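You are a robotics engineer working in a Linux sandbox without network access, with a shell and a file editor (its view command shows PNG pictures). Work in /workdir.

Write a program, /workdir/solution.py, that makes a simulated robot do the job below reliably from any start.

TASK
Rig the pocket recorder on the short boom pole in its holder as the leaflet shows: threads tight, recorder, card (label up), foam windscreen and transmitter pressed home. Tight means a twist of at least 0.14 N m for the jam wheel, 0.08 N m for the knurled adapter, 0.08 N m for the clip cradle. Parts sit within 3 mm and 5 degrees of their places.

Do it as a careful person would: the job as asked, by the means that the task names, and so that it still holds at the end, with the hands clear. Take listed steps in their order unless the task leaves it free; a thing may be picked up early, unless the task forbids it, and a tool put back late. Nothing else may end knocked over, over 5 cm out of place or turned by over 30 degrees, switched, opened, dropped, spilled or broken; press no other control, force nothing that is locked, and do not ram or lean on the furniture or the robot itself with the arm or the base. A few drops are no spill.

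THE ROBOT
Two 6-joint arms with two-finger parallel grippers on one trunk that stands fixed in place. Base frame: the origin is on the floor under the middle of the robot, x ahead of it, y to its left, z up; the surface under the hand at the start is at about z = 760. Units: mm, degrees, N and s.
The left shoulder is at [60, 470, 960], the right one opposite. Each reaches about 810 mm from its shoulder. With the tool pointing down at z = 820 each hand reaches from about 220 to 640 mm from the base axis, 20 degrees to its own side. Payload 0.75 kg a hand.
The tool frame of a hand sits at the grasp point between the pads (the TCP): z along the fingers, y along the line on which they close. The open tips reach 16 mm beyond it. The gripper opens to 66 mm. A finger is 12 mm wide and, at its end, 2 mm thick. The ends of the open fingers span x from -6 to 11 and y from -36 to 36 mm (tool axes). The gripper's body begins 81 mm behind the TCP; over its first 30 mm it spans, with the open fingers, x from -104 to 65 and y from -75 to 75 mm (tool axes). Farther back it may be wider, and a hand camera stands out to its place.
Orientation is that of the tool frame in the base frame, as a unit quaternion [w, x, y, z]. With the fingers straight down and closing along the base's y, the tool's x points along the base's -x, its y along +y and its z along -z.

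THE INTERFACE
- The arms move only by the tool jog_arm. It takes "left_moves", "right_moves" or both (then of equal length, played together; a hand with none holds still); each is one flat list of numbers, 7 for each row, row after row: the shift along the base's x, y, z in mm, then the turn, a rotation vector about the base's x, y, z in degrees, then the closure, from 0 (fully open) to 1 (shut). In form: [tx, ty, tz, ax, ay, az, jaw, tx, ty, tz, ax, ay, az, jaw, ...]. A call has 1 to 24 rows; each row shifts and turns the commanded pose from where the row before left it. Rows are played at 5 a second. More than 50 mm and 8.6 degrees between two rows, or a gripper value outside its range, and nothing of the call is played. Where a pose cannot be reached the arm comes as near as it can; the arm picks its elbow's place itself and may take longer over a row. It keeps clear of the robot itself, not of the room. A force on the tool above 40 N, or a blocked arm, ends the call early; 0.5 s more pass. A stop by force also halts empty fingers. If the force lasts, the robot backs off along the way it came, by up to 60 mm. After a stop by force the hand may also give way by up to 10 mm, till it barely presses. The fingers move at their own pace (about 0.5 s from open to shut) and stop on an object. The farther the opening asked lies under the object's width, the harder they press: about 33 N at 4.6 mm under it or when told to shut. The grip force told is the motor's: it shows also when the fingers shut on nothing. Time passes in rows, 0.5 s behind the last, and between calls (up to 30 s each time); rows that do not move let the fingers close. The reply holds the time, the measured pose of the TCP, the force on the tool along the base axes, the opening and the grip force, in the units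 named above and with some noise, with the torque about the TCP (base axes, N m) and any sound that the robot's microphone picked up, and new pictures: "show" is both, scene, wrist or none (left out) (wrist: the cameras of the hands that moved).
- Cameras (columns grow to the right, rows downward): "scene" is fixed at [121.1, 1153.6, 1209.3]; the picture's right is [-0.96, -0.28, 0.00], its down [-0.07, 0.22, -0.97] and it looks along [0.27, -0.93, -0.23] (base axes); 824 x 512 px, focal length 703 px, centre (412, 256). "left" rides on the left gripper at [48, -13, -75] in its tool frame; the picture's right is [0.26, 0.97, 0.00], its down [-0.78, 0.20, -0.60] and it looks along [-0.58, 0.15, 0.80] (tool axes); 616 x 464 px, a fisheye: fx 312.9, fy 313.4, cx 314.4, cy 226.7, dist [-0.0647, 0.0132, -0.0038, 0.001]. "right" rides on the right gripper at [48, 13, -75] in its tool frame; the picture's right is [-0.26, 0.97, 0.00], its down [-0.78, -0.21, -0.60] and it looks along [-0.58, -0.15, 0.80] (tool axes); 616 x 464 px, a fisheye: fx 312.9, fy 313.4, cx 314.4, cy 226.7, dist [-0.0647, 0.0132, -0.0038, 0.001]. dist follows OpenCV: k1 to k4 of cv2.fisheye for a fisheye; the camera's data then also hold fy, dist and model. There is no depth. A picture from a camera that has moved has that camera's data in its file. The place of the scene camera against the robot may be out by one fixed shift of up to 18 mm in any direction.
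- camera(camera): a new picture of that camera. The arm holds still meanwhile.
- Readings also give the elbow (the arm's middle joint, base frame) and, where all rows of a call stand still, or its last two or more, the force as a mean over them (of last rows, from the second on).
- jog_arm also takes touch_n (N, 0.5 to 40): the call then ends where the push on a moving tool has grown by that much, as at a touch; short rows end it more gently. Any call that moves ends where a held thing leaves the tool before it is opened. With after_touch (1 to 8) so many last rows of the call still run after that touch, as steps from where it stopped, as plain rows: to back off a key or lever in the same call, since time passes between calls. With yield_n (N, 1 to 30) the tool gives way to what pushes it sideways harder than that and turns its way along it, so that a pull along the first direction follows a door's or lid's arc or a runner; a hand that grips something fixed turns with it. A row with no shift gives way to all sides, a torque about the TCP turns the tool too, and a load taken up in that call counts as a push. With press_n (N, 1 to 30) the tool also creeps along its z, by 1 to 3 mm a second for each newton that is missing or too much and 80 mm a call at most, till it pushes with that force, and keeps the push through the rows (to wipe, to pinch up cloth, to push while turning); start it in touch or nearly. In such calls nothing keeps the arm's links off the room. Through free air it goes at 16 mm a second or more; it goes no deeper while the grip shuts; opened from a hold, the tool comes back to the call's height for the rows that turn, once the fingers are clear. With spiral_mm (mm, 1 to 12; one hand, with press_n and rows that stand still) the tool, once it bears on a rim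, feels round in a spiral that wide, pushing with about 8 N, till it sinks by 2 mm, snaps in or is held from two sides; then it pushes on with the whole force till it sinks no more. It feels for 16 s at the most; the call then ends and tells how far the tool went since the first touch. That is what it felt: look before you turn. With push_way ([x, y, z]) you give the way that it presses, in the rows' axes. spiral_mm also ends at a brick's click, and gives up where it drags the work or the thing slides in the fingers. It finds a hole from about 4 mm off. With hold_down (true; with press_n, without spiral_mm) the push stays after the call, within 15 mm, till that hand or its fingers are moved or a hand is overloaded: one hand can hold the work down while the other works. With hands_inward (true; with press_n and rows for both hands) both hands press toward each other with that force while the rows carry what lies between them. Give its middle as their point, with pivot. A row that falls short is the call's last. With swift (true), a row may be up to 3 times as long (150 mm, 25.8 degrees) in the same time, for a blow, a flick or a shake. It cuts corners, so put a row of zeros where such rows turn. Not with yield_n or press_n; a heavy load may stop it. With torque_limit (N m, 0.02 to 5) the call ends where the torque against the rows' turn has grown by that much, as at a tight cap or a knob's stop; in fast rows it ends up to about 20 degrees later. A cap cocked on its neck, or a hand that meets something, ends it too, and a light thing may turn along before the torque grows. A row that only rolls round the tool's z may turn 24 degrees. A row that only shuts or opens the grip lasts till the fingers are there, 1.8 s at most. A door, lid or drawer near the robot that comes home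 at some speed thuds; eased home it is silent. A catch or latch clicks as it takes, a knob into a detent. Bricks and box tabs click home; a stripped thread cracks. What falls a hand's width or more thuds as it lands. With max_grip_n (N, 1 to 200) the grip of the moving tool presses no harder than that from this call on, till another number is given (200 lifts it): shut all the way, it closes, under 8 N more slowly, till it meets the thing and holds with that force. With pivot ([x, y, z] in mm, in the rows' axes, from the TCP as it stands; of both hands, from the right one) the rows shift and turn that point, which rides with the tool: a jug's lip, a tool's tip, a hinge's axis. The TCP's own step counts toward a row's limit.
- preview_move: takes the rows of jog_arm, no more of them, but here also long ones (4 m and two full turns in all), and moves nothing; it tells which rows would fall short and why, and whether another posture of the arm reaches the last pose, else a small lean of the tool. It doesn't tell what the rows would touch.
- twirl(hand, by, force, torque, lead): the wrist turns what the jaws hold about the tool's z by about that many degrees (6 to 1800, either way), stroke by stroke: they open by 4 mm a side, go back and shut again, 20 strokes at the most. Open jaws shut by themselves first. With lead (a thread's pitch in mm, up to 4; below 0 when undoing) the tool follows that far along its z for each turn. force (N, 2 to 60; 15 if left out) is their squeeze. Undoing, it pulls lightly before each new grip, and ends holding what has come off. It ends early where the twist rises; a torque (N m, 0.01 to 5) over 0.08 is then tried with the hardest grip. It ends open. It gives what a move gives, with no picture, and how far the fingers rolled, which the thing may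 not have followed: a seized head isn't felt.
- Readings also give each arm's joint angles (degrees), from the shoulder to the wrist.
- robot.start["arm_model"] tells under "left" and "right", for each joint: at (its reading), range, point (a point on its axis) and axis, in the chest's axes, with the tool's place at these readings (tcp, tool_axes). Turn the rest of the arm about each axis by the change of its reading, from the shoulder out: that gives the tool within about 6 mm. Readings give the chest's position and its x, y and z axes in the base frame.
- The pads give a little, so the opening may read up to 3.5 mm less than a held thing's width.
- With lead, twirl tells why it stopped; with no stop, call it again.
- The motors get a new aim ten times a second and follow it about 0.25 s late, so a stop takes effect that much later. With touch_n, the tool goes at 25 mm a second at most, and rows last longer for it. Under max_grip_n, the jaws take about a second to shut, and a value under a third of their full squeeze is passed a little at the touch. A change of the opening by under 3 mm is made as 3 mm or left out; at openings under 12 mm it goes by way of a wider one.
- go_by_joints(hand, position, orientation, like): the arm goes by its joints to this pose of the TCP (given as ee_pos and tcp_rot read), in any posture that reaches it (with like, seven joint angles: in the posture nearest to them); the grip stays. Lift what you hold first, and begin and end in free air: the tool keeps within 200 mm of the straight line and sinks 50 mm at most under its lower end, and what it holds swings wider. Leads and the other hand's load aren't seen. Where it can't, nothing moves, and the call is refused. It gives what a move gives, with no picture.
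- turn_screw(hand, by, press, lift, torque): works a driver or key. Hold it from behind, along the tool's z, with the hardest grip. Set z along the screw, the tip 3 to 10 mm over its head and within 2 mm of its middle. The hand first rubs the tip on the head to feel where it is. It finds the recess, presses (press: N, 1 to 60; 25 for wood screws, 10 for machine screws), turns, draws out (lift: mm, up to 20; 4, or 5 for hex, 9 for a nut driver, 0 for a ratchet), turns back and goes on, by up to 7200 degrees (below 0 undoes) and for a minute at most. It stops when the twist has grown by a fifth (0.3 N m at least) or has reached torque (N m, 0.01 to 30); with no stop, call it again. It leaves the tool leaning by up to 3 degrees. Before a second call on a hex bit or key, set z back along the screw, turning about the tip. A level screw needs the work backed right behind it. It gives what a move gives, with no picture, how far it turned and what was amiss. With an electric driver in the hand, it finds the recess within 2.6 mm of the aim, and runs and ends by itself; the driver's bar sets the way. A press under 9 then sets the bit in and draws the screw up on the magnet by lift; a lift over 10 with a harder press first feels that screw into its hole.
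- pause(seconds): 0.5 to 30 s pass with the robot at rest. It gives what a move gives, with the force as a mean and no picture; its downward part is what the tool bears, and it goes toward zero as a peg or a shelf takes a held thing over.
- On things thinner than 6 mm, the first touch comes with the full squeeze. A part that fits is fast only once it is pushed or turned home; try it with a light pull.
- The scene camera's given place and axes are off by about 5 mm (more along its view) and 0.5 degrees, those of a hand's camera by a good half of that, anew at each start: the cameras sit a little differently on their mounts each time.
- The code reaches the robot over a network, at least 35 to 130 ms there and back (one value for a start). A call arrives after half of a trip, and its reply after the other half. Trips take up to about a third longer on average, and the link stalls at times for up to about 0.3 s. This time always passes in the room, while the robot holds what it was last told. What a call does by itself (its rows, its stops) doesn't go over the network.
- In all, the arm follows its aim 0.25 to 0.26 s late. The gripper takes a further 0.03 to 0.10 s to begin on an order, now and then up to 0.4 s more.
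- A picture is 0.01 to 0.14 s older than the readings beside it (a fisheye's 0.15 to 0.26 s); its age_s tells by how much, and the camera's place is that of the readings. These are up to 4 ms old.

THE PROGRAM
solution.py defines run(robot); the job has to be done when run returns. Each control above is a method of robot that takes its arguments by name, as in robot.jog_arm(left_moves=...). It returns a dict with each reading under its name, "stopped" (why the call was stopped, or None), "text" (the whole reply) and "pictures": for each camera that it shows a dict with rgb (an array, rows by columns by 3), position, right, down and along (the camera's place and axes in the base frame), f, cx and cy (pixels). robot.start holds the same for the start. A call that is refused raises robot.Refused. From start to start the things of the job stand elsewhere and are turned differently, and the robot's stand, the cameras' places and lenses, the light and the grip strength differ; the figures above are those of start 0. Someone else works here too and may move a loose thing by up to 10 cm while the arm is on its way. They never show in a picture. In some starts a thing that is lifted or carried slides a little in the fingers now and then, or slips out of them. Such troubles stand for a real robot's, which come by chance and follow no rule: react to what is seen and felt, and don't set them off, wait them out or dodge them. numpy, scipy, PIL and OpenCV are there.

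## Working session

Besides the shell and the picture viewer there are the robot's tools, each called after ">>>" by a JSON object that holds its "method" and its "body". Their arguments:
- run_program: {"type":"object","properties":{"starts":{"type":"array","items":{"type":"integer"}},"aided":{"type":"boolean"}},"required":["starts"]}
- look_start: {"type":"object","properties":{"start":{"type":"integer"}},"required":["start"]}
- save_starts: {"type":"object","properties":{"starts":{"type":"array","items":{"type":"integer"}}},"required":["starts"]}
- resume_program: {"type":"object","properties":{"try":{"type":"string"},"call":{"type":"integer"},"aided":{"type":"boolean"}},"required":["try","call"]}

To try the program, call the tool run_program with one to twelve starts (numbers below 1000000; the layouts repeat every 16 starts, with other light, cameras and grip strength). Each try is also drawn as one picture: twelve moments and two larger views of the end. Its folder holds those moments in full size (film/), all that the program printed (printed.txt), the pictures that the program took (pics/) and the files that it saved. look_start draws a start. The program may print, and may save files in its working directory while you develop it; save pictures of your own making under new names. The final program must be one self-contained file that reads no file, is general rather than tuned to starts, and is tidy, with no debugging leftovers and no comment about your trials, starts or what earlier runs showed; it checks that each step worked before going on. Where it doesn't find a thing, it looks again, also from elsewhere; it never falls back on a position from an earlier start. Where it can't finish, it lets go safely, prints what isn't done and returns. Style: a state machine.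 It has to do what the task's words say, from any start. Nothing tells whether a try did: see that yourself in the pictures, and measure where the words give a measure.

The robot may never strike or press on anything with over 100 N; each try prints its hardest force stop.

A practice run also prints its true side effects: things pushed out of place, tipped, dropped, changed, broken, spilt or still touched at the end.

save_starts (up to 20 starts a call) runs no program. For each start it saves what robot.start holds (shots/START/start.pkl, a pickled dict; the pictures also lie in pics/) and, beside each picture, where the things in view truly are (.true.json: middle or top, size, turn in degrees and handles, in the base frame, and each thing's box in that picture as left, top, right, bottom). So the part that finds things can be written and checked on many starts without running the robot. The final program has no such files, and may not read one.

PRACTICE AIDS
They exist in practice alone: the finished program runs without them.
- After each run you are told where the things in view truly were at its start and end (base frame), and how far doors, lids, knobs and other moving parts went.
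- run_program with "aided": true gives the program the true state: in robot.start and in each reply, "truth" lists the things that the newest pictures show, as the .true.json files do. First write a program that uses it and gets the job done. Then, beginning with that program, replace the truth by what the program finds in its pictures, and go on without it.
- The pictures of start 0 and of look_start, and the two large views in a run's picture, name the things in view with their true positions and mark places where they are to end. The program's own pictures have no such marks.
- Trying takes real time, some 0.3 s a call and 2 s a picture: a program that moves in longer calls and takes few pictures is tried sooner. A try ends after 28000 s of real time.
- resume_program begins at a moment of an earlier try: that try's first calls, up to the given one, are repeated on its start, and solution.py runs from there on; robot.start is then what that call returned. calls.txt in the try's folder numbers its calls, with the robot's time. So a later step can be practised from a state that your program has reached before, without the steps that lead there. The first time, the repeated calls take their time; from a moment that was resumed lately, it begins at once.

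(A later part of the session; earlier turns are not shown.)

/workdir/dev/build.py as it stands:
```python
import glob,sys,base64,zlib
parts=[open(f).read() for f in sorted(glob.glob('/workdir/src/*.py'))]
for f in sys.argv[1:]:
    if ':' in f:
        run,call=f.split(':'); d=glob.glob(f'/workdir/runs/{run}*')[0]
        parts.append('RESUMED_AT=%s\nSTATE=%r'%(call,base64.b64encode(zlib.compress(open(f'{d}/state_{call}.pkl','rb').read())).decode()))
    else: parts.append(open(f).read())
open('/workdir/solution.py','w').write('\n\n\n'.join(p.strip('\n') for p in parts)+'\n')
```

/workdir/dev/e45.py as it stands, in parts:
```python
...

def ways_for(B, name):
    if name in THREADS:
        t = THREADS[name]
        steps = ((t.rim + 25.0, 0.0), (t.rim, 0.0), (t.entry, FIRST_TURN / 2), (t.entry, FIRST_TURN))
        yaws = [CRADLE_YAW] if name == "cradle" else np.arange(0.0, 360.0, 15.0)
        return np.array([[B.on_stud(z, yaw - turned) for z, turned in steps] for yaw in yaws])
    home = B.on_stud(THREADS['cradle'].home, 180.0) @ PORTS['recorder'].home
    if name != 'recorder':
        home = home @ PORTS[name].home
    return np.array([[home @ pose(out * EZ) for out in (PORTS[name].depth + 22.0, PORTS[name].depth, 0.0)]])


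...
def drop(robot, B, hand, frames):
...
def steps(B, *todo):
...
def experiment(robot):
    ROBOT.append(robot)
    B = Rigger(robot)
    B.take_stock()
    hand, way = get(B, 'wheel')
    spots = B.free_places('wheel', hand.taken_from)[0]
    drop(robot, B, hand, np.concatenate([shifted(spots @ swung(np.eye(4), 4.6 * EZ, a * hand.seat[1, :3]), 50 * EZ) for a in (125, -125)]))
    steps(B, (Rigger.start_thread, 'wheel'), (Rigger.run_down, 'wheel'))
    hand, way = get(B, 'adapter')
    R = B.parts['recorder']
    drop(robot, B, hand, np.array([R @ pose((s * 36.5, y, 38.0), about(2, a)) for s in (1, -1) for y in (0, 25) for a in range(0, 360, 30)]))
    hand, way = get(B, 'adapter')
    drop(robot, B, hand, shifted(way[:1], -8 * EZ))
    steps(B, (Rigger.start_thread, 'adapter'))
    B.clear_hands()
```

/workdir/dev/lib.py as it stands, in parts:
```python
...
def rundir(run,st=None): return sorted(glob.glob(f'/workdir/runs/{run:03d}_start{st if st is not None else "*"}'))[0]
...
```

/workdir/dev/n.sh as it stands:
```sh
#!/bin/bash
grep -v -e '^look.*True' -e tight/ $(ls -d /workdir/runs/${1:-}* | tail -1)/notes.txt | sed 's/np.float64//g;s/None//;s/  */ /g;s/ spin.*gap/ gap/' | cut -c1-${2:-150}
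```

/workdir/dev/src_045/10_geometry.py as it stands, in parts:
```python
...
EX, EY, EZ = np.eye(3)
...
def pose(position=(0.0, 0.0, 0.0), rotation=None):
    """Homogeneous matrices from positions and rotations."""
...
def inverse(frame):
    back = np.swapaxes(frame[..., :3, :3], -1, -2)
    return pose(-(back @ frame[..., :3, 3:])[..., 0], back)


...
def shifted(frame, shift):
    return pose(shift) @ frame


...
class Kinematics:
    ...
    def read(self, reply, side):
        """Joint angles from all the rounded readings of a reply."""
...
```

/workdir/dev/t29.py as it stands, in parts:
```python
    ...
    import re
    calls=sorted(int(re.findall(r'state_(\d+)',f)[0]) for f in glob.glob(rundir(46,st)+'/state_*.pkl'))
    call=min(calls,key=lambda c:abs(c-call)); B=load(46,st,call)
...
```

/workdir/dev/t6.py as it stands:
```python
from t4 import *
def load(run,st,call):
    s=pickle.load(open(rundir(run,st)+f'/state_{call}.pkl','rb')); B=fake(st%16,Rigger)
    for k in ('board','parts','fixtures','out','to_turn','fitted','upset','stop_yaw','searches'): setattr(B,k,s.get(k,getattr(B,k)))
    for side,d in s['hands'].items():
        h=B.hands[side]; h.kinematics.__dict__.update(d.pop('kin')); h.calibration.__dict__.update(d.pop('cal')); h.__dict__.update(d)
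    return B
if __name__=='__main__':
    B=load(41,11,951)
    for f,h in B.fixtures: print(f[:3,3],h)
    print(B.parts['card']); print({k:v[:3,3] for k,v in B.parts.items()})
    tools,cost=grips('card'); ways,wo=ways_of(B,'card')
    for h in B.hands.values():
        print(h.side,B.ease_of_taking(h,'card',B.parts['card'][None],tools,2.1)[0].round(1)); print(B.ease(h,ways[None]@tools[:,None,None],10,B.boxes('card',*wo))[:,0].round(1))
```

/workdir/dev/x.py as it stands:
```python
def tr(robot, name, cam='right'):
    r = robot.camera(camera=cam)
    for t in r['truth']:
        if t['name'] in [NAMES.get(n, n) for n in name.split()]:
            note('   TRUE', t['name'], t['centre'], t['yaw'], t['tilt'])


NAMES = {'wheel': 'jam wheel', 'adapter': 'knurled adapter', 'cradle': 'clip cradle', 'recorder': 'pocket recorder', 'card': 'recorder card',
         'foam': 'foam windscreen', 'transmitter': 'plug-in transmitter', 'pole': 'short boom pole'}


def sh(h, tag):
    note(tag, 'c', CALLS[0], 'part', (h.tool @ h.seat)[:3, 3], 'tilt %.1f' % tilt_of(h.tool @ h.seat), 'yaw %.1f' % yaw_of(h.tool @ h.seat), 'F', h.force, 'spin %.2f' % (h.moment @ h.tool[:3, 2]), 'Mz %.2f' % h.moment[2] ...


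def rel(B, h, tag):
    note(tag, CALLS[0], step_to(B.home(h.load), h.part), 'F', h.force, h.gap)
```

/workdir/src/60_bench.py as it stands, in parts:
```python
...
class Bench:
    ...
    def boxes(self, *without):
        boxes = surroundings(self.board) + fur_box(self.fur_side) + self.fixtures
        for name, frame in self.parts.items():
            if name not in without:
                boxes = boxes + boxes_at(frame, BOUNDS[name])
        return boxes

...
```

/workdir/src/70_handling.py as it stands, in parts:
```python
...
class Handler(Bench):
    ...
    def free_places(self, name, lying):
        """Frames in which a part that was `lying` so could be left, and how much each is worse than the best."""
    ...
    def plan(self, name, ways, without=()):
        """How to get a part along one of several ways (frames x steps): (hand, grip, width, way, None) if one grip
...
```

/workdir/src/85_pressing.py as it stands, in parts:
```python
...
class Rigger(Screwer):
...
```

>>> {"method": "run_program", "body": {"starts": [28,29], "aided": true}}

```text
start 28: the program ran to its end; ended at 141 s after 80 calls; force stops 0; side effects: bm wheel is still touched; picture: runs/047_start28/film.png
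truly, at the start (base frame, mm): jam wheel middle [363.0, -15.0, 776.0], turned 65.0 degrees; knurled adapter middle [400.0, -200.0, 780.0], turned -104.0 degrees; clip cradle middle [359.0, 91.0, 791.0], turned 55.0 degrees; pocket recorder middle [332.0, -249.0, 786.0], turned -8.0 degrees; recorder card middle [338.0, -480.0, 789.0], turned -90.0 degrees; foam windscreen middle [488.0, -500.0, 792.0], turned -90.0 degrees; plug-in transmitter middle [325.0, -360.0, 779.0], turned -90.0 degrees; short boom pole middle [488.0, -42.0, 821.0], turned -180.0 degrees; work board middle [413.0, -200.0, 773.0], turned -90.0 degrees; fur windscreen middle [625.0, -252.0, 812.0], turned 11.0 degrees; leaflet middle [681.0, 112.0, 893.0], turned -89.0 degrees; card flap middle [727.0, -295.0, 836.0], turned to 0.9 degrees (shut 0.0, open 140.0); audio recorder middle [714.0, -284.0, 801.0], turned 12.0 degrees; lock wheel middle [731.0, -233.0, 800.0], turned to 0.0 degrees (shut 0.0, open 180.0); recorder cradle middle [738.0, -279.0, 800.0], turned 12.0 degrees
truly, at the end (base frame, mm): jam wheel middle [389.0, -84.0, 809.0], turned 66.0 degrees; knurled adapter middle [398.0, -201.0, 780.0], turned -137.0 degrees; clip cradle middle [359.0, 91.0, 791.0], turned 55.0 degrees; pocket recorder middle [332.0, -249.0, 786.0], turned -8.0 degrees; recorder card middle [338.0, -480.0, 789.0], turned -90.0 degrees; plug-in transmitter middle [325.0, -360.0, 779.0], turned -90.0 degrees; short boom pole middle [488.0, -42.0, 821.0], turned -180.0 degrees; work board middle [413.0, -200.0, 773.0], turned -90.0 degrees; fur windscreen middle [625.0, -252.0, 812.0], turned 11.0 degrees; leaflet middle [681.0, 112.0, 893.0], turned -89.0 degrees; lock wheel middle [731.0, -233.0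, 800.0], turned to 0.0 degrees (shut 0.0, open 180.0); audio recorder middle [714.0, -284.0, 801.0], turned 12.0 degrees; cable tie strap middle [773.0, -149.0, 806.0], turned to -0.0 degrees (shut 0.0, open 80.0); microphone cable middle [769.0, -178.0, 810.0]; recorder cradle middle [738.0, -279.0, 800.0], turned 12.0 degrees; microphone plug middle [800.0, -148.0, 797.0], turned -29.0 degrees
truly, parts that move: card flap turns from 0 (shut) to 140 (open) degrees: 0.9 at the start, 0.9 to 0.9 on the way, 0.9 at the end; lock wheel turns from 0 (shut) to 180 (open) degrees: 0 at the start, 0 to 0 on the way, 0 at the end; rail clamp slides from -35 (shut) to 135 (open) mm: -0 at the start, -0 to -0 on the way, -0 at the end; clapper stick turns from 0 (shut) to 45 (open) degrees: 0 at the start, 0 to 0 on the way, 0 at the end; red wing screw turns from 0 (shut) to 120 (open) degrees: 0 at the start, 0 to 0 on the way, 0 at the end; level rocker turns from 0 (shut) to 8 (open) degrees: -0 at the start, -0 to -0 on the way, -0 at the end; record key slides from 0 (shut) to 1 (open) mm: -0 at the start, -0 to -0 on the way, -0 at the end; play key slides from 0 (shut) to 1 (open) mm: -0 at the start, -0 to -0 on the way, -0 at the end
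^^^^^^^^^^^^^^^^^^^^^^^^^^^^^^^^^^^^^^^^^^^^^^^^^^^^^^^^^^^^^^^
  File "solution.py", line 2955, in drop
    B.travel(hand, hand.calibration.joints(tools[ease.argmax()]))
    ~~~~~~~~^^^^^^^^^^^^^^^^^^^^^^^^^^^^^^^^^^^^^^^^^^^^^^^^^^^^^
  File "solution.py", line 1552, in travel
    self.go(hand, goal, jaw)
    ~~~~~~~^^^^^^^^^^^^^^^^^
  File "solution.py", line 1555, in go
    path = spaced(self.route(hand, goal, jaw), hand.kinematics, 40.0)
                  ~~~~~~~~~~^^^^^^^^^^^^^^^^^
  File "solution.py", line 1544, in route
    raise Trouble("no free way")
<run_path>.Trouble: no free way

start 29: the program ran to its end; ended at 92 s after 57 calls; force stops 0; side effects: bm wheel is still touched; picture: runs/047_start29/film.png
truly, at the start (base frame, mm): jam wheel middle [305.0, 82.0, 776.0], turned 114.0 degrees; knurled adapter middle [329.0, -155.0, 780.0], turned 38.0 degrees; clip cradle middle [299.0, 224.0, 791.0], turned 101.0 degrees; pocket recorder middle [384.0, -534.0, 786.0], turned -73.0 degrees; recorder card middle [288.0, -430.0, 789.0], turned -90.0 degrees; foam windscreen middle [438.0, -450.0, 792.0], turned -90.0 degrees; plug-in transmitter middle [275.0, -310.0, 779.0], turned -90.0 degrees; short boom pole middle [438.0, 7.0, 821.0], turned 180.0 degrees; work board middle [363.0, -150.0, 773.0], turned -90.0 degrees; leaflet middle [641.0, 124.0, 893.0], turned -88.0 degrees; fur windscreen middle [592.0, -241.0, 812.0], turned 12.0 degrees; card flap middle [694.0, -282.0, 836.0], turned to 0.9 degrees (shut 0.0, open 140.0); audio recorder middle [681.0, -271.0, 801.0], turned 12.0 degrees; record key middle [689.0, -294.0, 821.0], slid to -0.0 (shut 0.0, open 1.0); play key middle [688.0, -295.0, 801.0], slid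 to -0.0 (shut 0.0, open 1.0); lock wheel middle [697.0, -220.0, 800.0], turned to 0.0 degrees (shut 0.0, open 180.0)
truly, at the end (base frame, mm): jam wheel middle [304.0, 81.0, 807.0], turned 114.0 degrees; knurled adapter middle [331.0, -153.0, 780.0], turned 30.0 degrees; clip cradle middle [299.0, 224.0, 791.0], turned 101.0 degrees; pocket recorder middle [384.0, -534.0, 786.0], turned -73.0 degrees; recorder card middle [288.0, -430.0, 789.0], turned -90.0 degrees; foam windscreen middle [438.0, -450.0, 792.0], turned -90.0 degrees; plug-in transmitter middle [275.0, -310.0, 779.0], turned -90.0 degrees; short boom pole middle [438.0, 7.0, 821.0], turned 180.0 degrees; work board middle [363.0, -150.0, 773.0], turned -90.0 degrees; leaflet middle [641.0, 124.0, 893.0], turned -88.0 degrees; clapperboard middle [615.0, 510.0, 770.0], turned -81.0 degrees; fur windscreen middle [592.0, -241.0, 812.0], turned 12.0 degrees
truly, parts that move: card flap turns from 0 (shut) to 140 (open) degrees: 0.9 at the start, 0.9 to 0.9 on the way, 0.9 at the end; record key slides from 0 (shut) to 1 (open) mm: -0 at the start, -0 to -0 on the way, -0 at the end; play key slides from 0 (shut) to 1 (open) mm: -0 at the start, -0 to -0 on the way, -0 at the end; lock wheel turns from 0 (shut) to 180 (open) degrees: 0 at the start, 0 to 0 on the way, 0 at the end; rail clamp slides from -35 (shut) to 135 (open) mm: -0 at the start, -0 to -0 on the way, -0 at the end; big lock collar turns from 0 (shut) to 120 (open) degrees: 0 at the start, 0 to 0 on the way, 0 at the end; small lock collar turns from 0 (shut) to 120 (open) degrees: 0 at the start, 0 to 0 on the way, 0 at the end; cable tie strap turns from 0 (shut) to 80 (open) degrees: -0 at the start, -0 to -0 on the way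, -0 at the end
^^^^^^^^^^^^^^^^^^^^^^^^^^^^^^^^^^^^^^^^^^^^^^^^^^^^^^^^^^^^^^^
  File "solution.py", line 2955, in drop
    B.travel(hand, hand.calibration.joints(tools[ease.argmax()]))
    ~~~~~~~~^^^^^^^^^^^^^^^^^^^^^^^^^^^^^^^^^^^^^^^^^^^^^^^^^^^^^
  File "solution.py", line 1552, in travel
    self.go(hand, goal, jaw)
    ~~~~~~~^^^^^^^^^^^^^^^^^
  File "solution.py", line 1555, in go
    path = spaced(self.route(hand, goal, jaw), hand.kinematics, 40.0)
                  ~~~~~~~~~~^^^^^^^^^^^^^^^^^
  File "solution.py", line 1544, in route
    raise Trouble("no free way")
<run_path>.Trouble: no free way
```

```bash
cd /workdir/dev; python - <<'EOF'
s=open('e45.py').read()
a=s.index("    spots = B.free_places"); b=s.index("    steps(B, (Rigger.start_thread, 'wheel')")
s=s[:a]+'''    spots = B.free_places('wheel', hand.taken_from)[0][:, :3, 3]
    spots = spots[np.argsort(np.abs(spots[:, 0]))[:60]]
    turns = Rotation.random(30000, random_state=1).as_matrix()
    turns = turns[turns[:, 2, 2] < 0]
    frames = pose(spots[np.arange(len(turns)) % len(spots)] + 110 * EZ, turns)
    tools = frames @ inverse(hand.seat)
    ease = B.ease(hand, np.stack([shifted(tools, 20 * EZ), tools], axis=1), hand.width + 12, B.boxes('wheel'))
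    frames = frames[ease > 1.5]
    drop(robot, B, hand, frames[np.argsort(frames[:, 2, 2])[:3]])
'''+s[b:]
open('e45.py','w').write(s)
EOF
cat > t31.py <<'EOF'
from t6 import *
for st in (28,29):
    B=load(47,st,sorted(int(f.split('_')[-1][:-4]) for f in glob.glob(rundir(47,st)+'/state_*'))[-1])
    src=open('e42.py').read(); exec(src[src.index('def ways_for'):src.index('def get')])
    hand,grip,*_=B.plan('wheel',ways_for(B,'wheel')); hand.seat=inverse(grip); hand.width=47; hand.taken_from=B.parts['wheel']
    s=open('e45.py').read(); import textwrap
    exec(textwrap.dedent(s[s.index("    spots = B.free_places"):s.index("    drop(robot, B, hand, frames[")]))
    print(np.sort(frames[:,2,2])[:3])
EOF
python t31.py; python build.py rec.py x.py e45.py
```

```text
[-0.31 -0.31 -0.31]
[-0.33 -0.3  -0.28]
```

```bash
cd /workdir; ls; ls dev; wc -l src/*; cat dev/e45.py
```

```text
dev
pics
runs
shots
solution.py
src
start0
arm0.py
base.py
build.py
d.sh
e.py
e1.py
e10.py
e11.py
e12.py
e13.py
e14.py
e15.py
e16.py
e17.py
e18.py
e19.py
e2.py
e3.py
e4.py
e40.py
e42.py
e43.py
e44.py
e45.py
e5.py
e6.py
e7.py
e8.py
e9.py
ebrace.py
ed.py
final.py
grid0.py
grid1.py
grid2.py
lib.py
loc004.pkl
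n.sh
p1.py
rec.py
s.sh
shapefit.py
src_036
src_039
src_041
src_045
t1.py
t10.py
t11.py
t12.py
t13.py
t14.py
t15.py
t16.py
t17.py
t18.py
t19.py
t2.py
t20.py
t21.py
t22.py
t23.py
t24.py
t25.py
t26.py
t27.py
t28.py
t29.py
t3.py
t30.py
t31.py
t4.py
t5.py
t6.py
t7.py
t8.py
t9.py
tools.py
x.py
   192 src/10_geometry.py
   239 src/20_board.py
    99 src/30_calibration.py
   145 src/40_shapes.py
   166 src/45_fitting.py
   286 src/48_finding.py
    72 src/50_room.py
   255 src/55_hand.py
   289 src/60_bench.py
   384 src/70_handling.py
   273 src/80_rigging.py
   257 src/85_pressing.py
    53 src/90_machine.py
  2710 total
DROP_PARTS = ['wheel', 'adapter', 'cradle', 'recorder', 'foam', 'transmitter']
DROPS = 2


def ways_for(B, name):
    if name in THREADS:
        t = THREADS[name]
        steps = ((t.rim + 25.0, 0.0), (t.rim, 0.0), (t.entry, FIRST_TURN / 2), (t.entry, FIRST_TURN))
        yaws = [CRADLE_YAW] if name == "cradle" else np.arange(0.0, 360.0, 15.0)
        return np.array([[B.on_stud(z, yaw - turned) for z, turned in steps] for yaw in yaws])
    home = B.on_stud(THREADS['cradle'].home, 180.0) @ PORTS['recorder'].home
    if name != 'recorder':
        home = home @ PORTS[name].home
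    return np.array([[home @ pose(out * EZ) for out in (PORTS[name].depth + 22.0, PORTS[name].depth, 0.0)]])


def get(B, name, without=()):
    for tries in range(2):
        try:
            B.extra = dict(state=name); checkpoint(B, 'get ' + name)
            return B.fetch(name, ways_for(B, name), without)
        except (Trouble, ArithmeticError, LookupError, ValueError, cv2.error) as trouble:
            note('TROUBLE', CALLS[0], name, trouble, '' if isinstance(trouble, Trouble) else 'Error ' + traceback.format_exc())
            B.upset.add(name)
            B.let_go(False)
    return None, None


def landed(robot, B, name):
    B.upset.add(name)
    B.let_go(False)
    for t in robot.camera(camera='scene')['truth']:
        if t['name'] == NAMES[name]: note('LANDED', np.array(t['centre']) - TRUE_BOARD(robot), t['yaw'], t['tilt'])


def drop(robot, B, hand, frames):
    name = hand.load
    tools = frames @ inverse(hand.seat)
    ease = B.ease(hand, np.stack([shifted(tools, 20 * EZ), tools], axis=1), hand.width + 12, B.boxes(name))
    note('DROP', name, ease.max(), frames[ease.argmax()][:3, 3], frames[ease.argmax()][2, :3])
    B.travel(hand, hand.calibration.joints(tools[ease.argmax()]))
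    hand.settle(tools[ease.argmax()], hand.seat[:3, 3])
    try:
        hand.grip(hand.width + 12); hand.wait(3)
    except Trouble:
        pass
    landed(robot, B, name)


def steps(B, *todo):
    for action, name in todo:
        for tries in range(3):
            first = CALLS[0]
            try:
                B.extra = dict(state=name); checkpoint(B, name)
                action(B, name)
                note('RESULT', action.__name__, name, 'ok', CALLS[0] - first)
                break
            except (Trouble, ArithmeticError, LookupError, ValueError, cv2.error) as trouble:
                note('TROUBLE', CALLS[0], name, trouble, '' if isinstance(trouble, Trouble) else 'Error ' + traceback.format_exc())
                B.upset.add(name)
                B.let_go(False)


def experiment(robot):
    ROBOT.append(robot)
    B = Rigger(robot)
    B.take_stock()
    hand, way = get(B, 'wheel')
    spots = B.free_places('wheel', hand.taken_from)[0][:, :3, 3]
    spots = spots[np.argsort(np.abs(spots[:, 0]))[:60]]
    turns = Rotation.random(30000, random_state=1).as_matrix()
    turns = turns[turns[:, 2, 2] < 0]
    frames = pose(spots[np.arange(len(turns)) % len(spots)] + 110 * EZ, turns)
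    tools = frames @ inverse(hand.seat)
    ease = B.ease(hand, np.stack([shifted(tools, 20 * EZ), tools], axis=1), hand.width + 12, B.boxes('wheel'))
    frames = frames[ease > 1.5]
    drop(robot, B, hand, frames[np.argsort(frames[:, 2, 2])[:3]])
    steps(B, (Rigger.start_thread, 'wheel'), (Rigger.run_down, 'wheel'))
    hand, way = get(B, 'adapter')
    R = B.parts['recorder']
    drop(robot, B, hand, np.array([R @ pose((s * 36.5, y, 38.0), about(2, a)) for s in (1, -1) for y in (0, 25) for a in range(0, 360, 30)]))
    hand, way = get(B, 'adapter')
    drop(robot, B, hand, shifted(way[:1], -8 * EZ))
    steps(B, (Rigger.start_thread, 'adapter'))
    B.clear_hands()
```

>>> {"method": "run_program", "body": {"starts": [28,29], "aided": true}}

```text
start 28: the program ran to its end; ended at 827 s after 492 calls; force stops 1, the hardest at 40 N; side effects: none; picture: runs/048_start28/film.png
truly, at the start (base frame, mm): jam wheel middle [363.0, -15.0, 776.0], turned 65.0 degrees; knurled adapter middle [400.0, -200.0, 780.0], turned -104.0 degrees; clip cradle middle [359.0, 91.0, 791.0], turned 55.0 degrees; pocket recorder middle [332.0, -249.0, 786.0], turned -8.0 degrees; recorder card middle [338.0, -480.0, 789.0], turned -90.0 degrees; foam windscreen middle [488.0, -500.0, 792.0], turned -90.0 degrees; plug-in transmitter middle [325.0, -360.0, 779.0], turned -90.0 degrees; short boom pole middle [488.0, -42.0, 821.0], turned -180.0 degrees; work board middle [413.0, -200.0, 773.0], turned -90.0 degrees; fur windscreen middle [625.0, -252.0, 812.0], turned 11.0 degrees; leaflet middle [681.0, 112.0, 893.0], turned -89.0 degrees; card flap middle [727.0, -295.0, 836.0], turned to 0.9 degrees (shut 0.0, open 140.0); audio recorder middle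 [714.0, -284.0, 801.0], turned 12.0 degrees; lock wheel middle [731.0, -233.0, 800.0], turned to 0.0 degrees (shut 0.0, open 180.0); recorder cradle middle [738.0, -279.0, 800.0], turned 12.0 degrees
truly, at the end (base frame, mm): jam wheel middle [486.0, -201.0, 861.0], turned 8.0 degrees; knurled adapter middle [486.0, -201.0, 882.0], turned -166.0 degrees; clip cradle middle [359.0, 91.0, 791.0], turned 55.0 degrees; pocket recorder middle [436.0, -365.0, 786.0], turned -77.0 degrees; recorder card middle [338.0, -480.0, 789.0], turned -90.0 degrees; foam windscreen middle [488.0, -500.0, 792.0], turned -90.0 degrees; plug-in transmitter middle [325.0, -360.0, 779.0], turned -90.0 degrees; rail clamp middle [620.0, -730.0, 798.0], slid to -0.0 (shut -35.0, open 135.0); clapperboard middle [661.0, 498.0, 770.0], turned -82.0 degrees
truly, parts that move: card flap turns from 0 (shut) to 140 (open) degrees: 0.9 at the start, 0.9 to 0.9 on the way, 0.9 at the end; lock wheel turns from 0 (shut) to 180 (open) degrees: 0 at the start, 0 to 0 on the way, 0 at the end; rail clamp slides from -35 (shut) to 135 (open) mm: -0 at the start, -0 to -0 on the way, -0 at the end; clapper stick turns from 0 (shut) to 45 (open) degrees: 0 at the start, 0 to 0 on the way, 0 at the end; level rocker turns from 0 (shut) to 8 (open) degrees: -0 at the start, -0 to -0 on the way, -0 at the end; record key slides from 0 (shut) to 1 (open) mm: -0 at the start, -0 to -0 on the way, -0 at the end; play key slides from 0 (shut) to 1 (open) mm: -0 at the start, -0 to -0 on the way, -0 at the end; stop key slides from 0 (shut) to 1 (open) mm: -0 at the start, -0 to -0 on the way, -0 at the end

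start 29: the program ran to its end; ended at 1872 s after 902 calls; force stops 0; side effects: none; picture: runs/048_start29/film.png
truly, at the start (base frame, mm): jam wheel middle [305.0, 82.0, 776.0], turned 114.0 degrees; knurled adapter middle [329.0, -155.0, 780.0], turned 38.0 degrees; clip cradle middle [299.0, 224.0, 791.0], turned 101.0 degrees; pocket recorder middle [384.0, -534.0, 786.0], turned -73.0 degrees; recorder card middle [288.0, -430.0, 789.0], turned -90.0 degrees; foam windscreen middle [438.0, -450.0, 792.0], turned -90.0 degrees; plug-in transmitter middle [275.0, -310.0, 779.0], turned -90.0 degrees; short boom pole middle [438.0, 7.0, 821.0], turned 180.0 degrees; work board middle [363.0, -150.0, 773.0], turned -90.0 degrees; leaflet middle [641.0, 124.0, 893.0], turned -88.0 degrees; fur windscreen middle [592.0, -241.0, 812.0], turned 12.0 degrees; card flap middle [694.0, -282.0, 836.0], turned to 0.9 degrees (shut 0.0, open 140.0); audio recorder middle [681.0, -271.0, 801.0], turned 12.0 degrees; record key middle [689.0, -294.0, 821.0], slid to -0.0 (shut 0.0, open 1.0); play key middle [688.0, -295.0, 801.0], slid to -0.0 (shut 0.0, open 1.0); lock wheel middle [697.0, -220.0, 800.0], turned to 0.0 degrees (shut 0.0, open 180.0)
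truly, at the end (base frame, mm): jam wheel middle [966.0, -408.0, 784.0], turned 170.0 degrees; knurled adapter middle [438.0, -150.0, 883.0], turned -5.0 degrees; clip cradle middle [299.0, 224.0, 791.0], turned 101.0 degrees; pocket recorder middle [424.0, -300.0, 786.0], turned -154.0 degrees; recorder card middle [288.0, -430.0, 789.0], turned -90.0 degrees; foam windscreen middle [438.0, -450.0, 792.0], turned -90.0 degrees; plug-in transmitter middle [275.0, -310.0, 779.0], turned -90.0 degrees; rail clamp middle [570.0, -680.0, 798.0], slid to -0.0 (shut -35.0, open 135.0); red wing screw middle [570.0, -737.0, 796.0], turned to 0.0 degrees (shut 0.0, open 120.0); clapperboard middle [615.0, 510.0, 770.0], turned -81.0 degrees
truly, parts that move: card flap turns from 0 (shut) to 140 (open) degrees: 0.9 at the start, 0.9 to 0.9 on the way, 0.9 at the end; record key slides from 0 (shut) to 1 (open) mm: -0 at the start, -0 to -0 on the way, -0 at the end; play key slides from 0 (shut) to 1 (open) mm: -0 at the start, -0 to -0 on the way, -0 at the end; lock wheel turns from 0 (shut) to 180 (open) degrees: 0 at the start, 0 to 0 on the way, 0 at the end; rail clamp slides from -35 (shut) to 135 (open) mm: -0 at the start, -0 to -0 on the way, -0 at the end; big lock collar turns from 0 (shut) to 120 (open) degrees: 0 at the start, 0 to 0 on the way, 0 at the end; small lock collar turns from 0 (shut) to 120 (open) degrees: 0 at the start, 0 to 0 on the way, 0 at the end; cable tie strap turns from 0 (shut) to 80 (open) degrees: -0 at the start, -0 to -0 on the way, -0 at the end
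```

```bash
cd /workdir/dev; for s in 28 29; do echo == $s; ./n.sh 048_start$s | grep -e RESULT -e LANDED -e TROUBLE -e aside -e shove -e "on rig" -e DROP | cut -c1-200; done
```

```text
== 28
DROP wheel 3.1097906399260147 [ -2.7 -333.9 110. ] [-0.7 -0.6 -0.3]
LANDED [ -2. -300. 5.] 4.0 0
RESULT start_thread wheel ok 71
RESULT run_down wheel ok 128
DROP adapter 3.2 [-44.9 -53.3 38. ] [ 0. -0. 1.]
LANDED [-45. -54. 12.] 67.0 0
shove adapter right [0.3 1. 0. ] [-0.4 0.7 -0.6] 2.9336689509428404
 shoved [-1.9 -0.2 -0.8 0.1 0.4 0.2]
 shoved [-1.9 0. -1.2 -0.1 0.3 0.2]
 shoved [-3.1 0. -0.6 -0. 0.4 0.3]
 shoved [-2.9 0.9 -0.2 -0.2 0.4 0.4]
 shoved [-2.5 -0.2 -0.6 -0.1 0.7 0.4]
 shoved [-4.2 0.1 -0.3 -0.1 0.5 0.1]
aside recorder 6.399994018470547 [ 23.4 -163.9 0. ]
DROP adapter 3.2 [ 74.7 0.1 118.2] [0. 0. 1.]
LANDED [ 74. 0. 112.] 99.0 0
on rig adapter (array([ 74.6, -0.2, 100.2]), array([-0., -0., 1.]), 0.34, 'TRUTH [ 0.8 -0.2 -0. ] tilt 0/0')
RESULT start_thread adapter ok 81
== 29
DROP wheel 3.2 [-28.7 -85.8 110. ] [-0.2 0.9 -0.3]
LANDED [ 603. -258. 13.] 170.0 90
TROUBLE 257 wheel the wheel was not found 
on rig wheel 
TROUBLE 436 wheel the wheel was not found 
on rig wheel 
TROUBLE 634 wheel the wheel was not found 
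TROUBLE 638 wheel 'wheel' Error Traceback (most recent call last):
TROUBLE 642 wheel 'wheel' Error Traceback (most recent call last):
TROUBLE 646 wheel 'wheel' Error Traceback (most recent call last):
DROP adapter 3.2 [ 32.4 -419.9 38.6] [ 0. -0. 1.]
LANDED [ 33. -420. 1.] 46.0 0
shove adapter right [1. 0.3 0. ] [ 0.4 0.7 -0.6] 3.973500253738994
 shoved [ 0. 1.2 -1. 0.4 0.2 -0.1]
 shoved [ 0. 0.8 -1.6 0.3 0.2 -0.2]
 shoved [-0.2 1.1 -1.3 0.3 0.1 0. ]
 shoved [-0.5 1.4 -1.6 0.1 0.2 0.1]
 shoved [-0.6 0.1 -1. 0.2 0.4 -0.2]
 shoved [-0.4 1.4 -1.2 0.2 0.4 0.2]
aside recorder 6.399974113753572 [ 61.9 -152.1 0. ]
TROUBLE 800 adapter the adapter is no longer where it was 
DROP adapter 3.2 [ 75.1 0.3 118.2] [0. 0. 1.]
LANDED [ 75. 0. 112.] -5.0 0
TROUBLE 851 adapter the stud was not seen 
TROUBLE 873 adapter the stud was not seen 
TROUBLE 895 adapter the stud was not seen 
```

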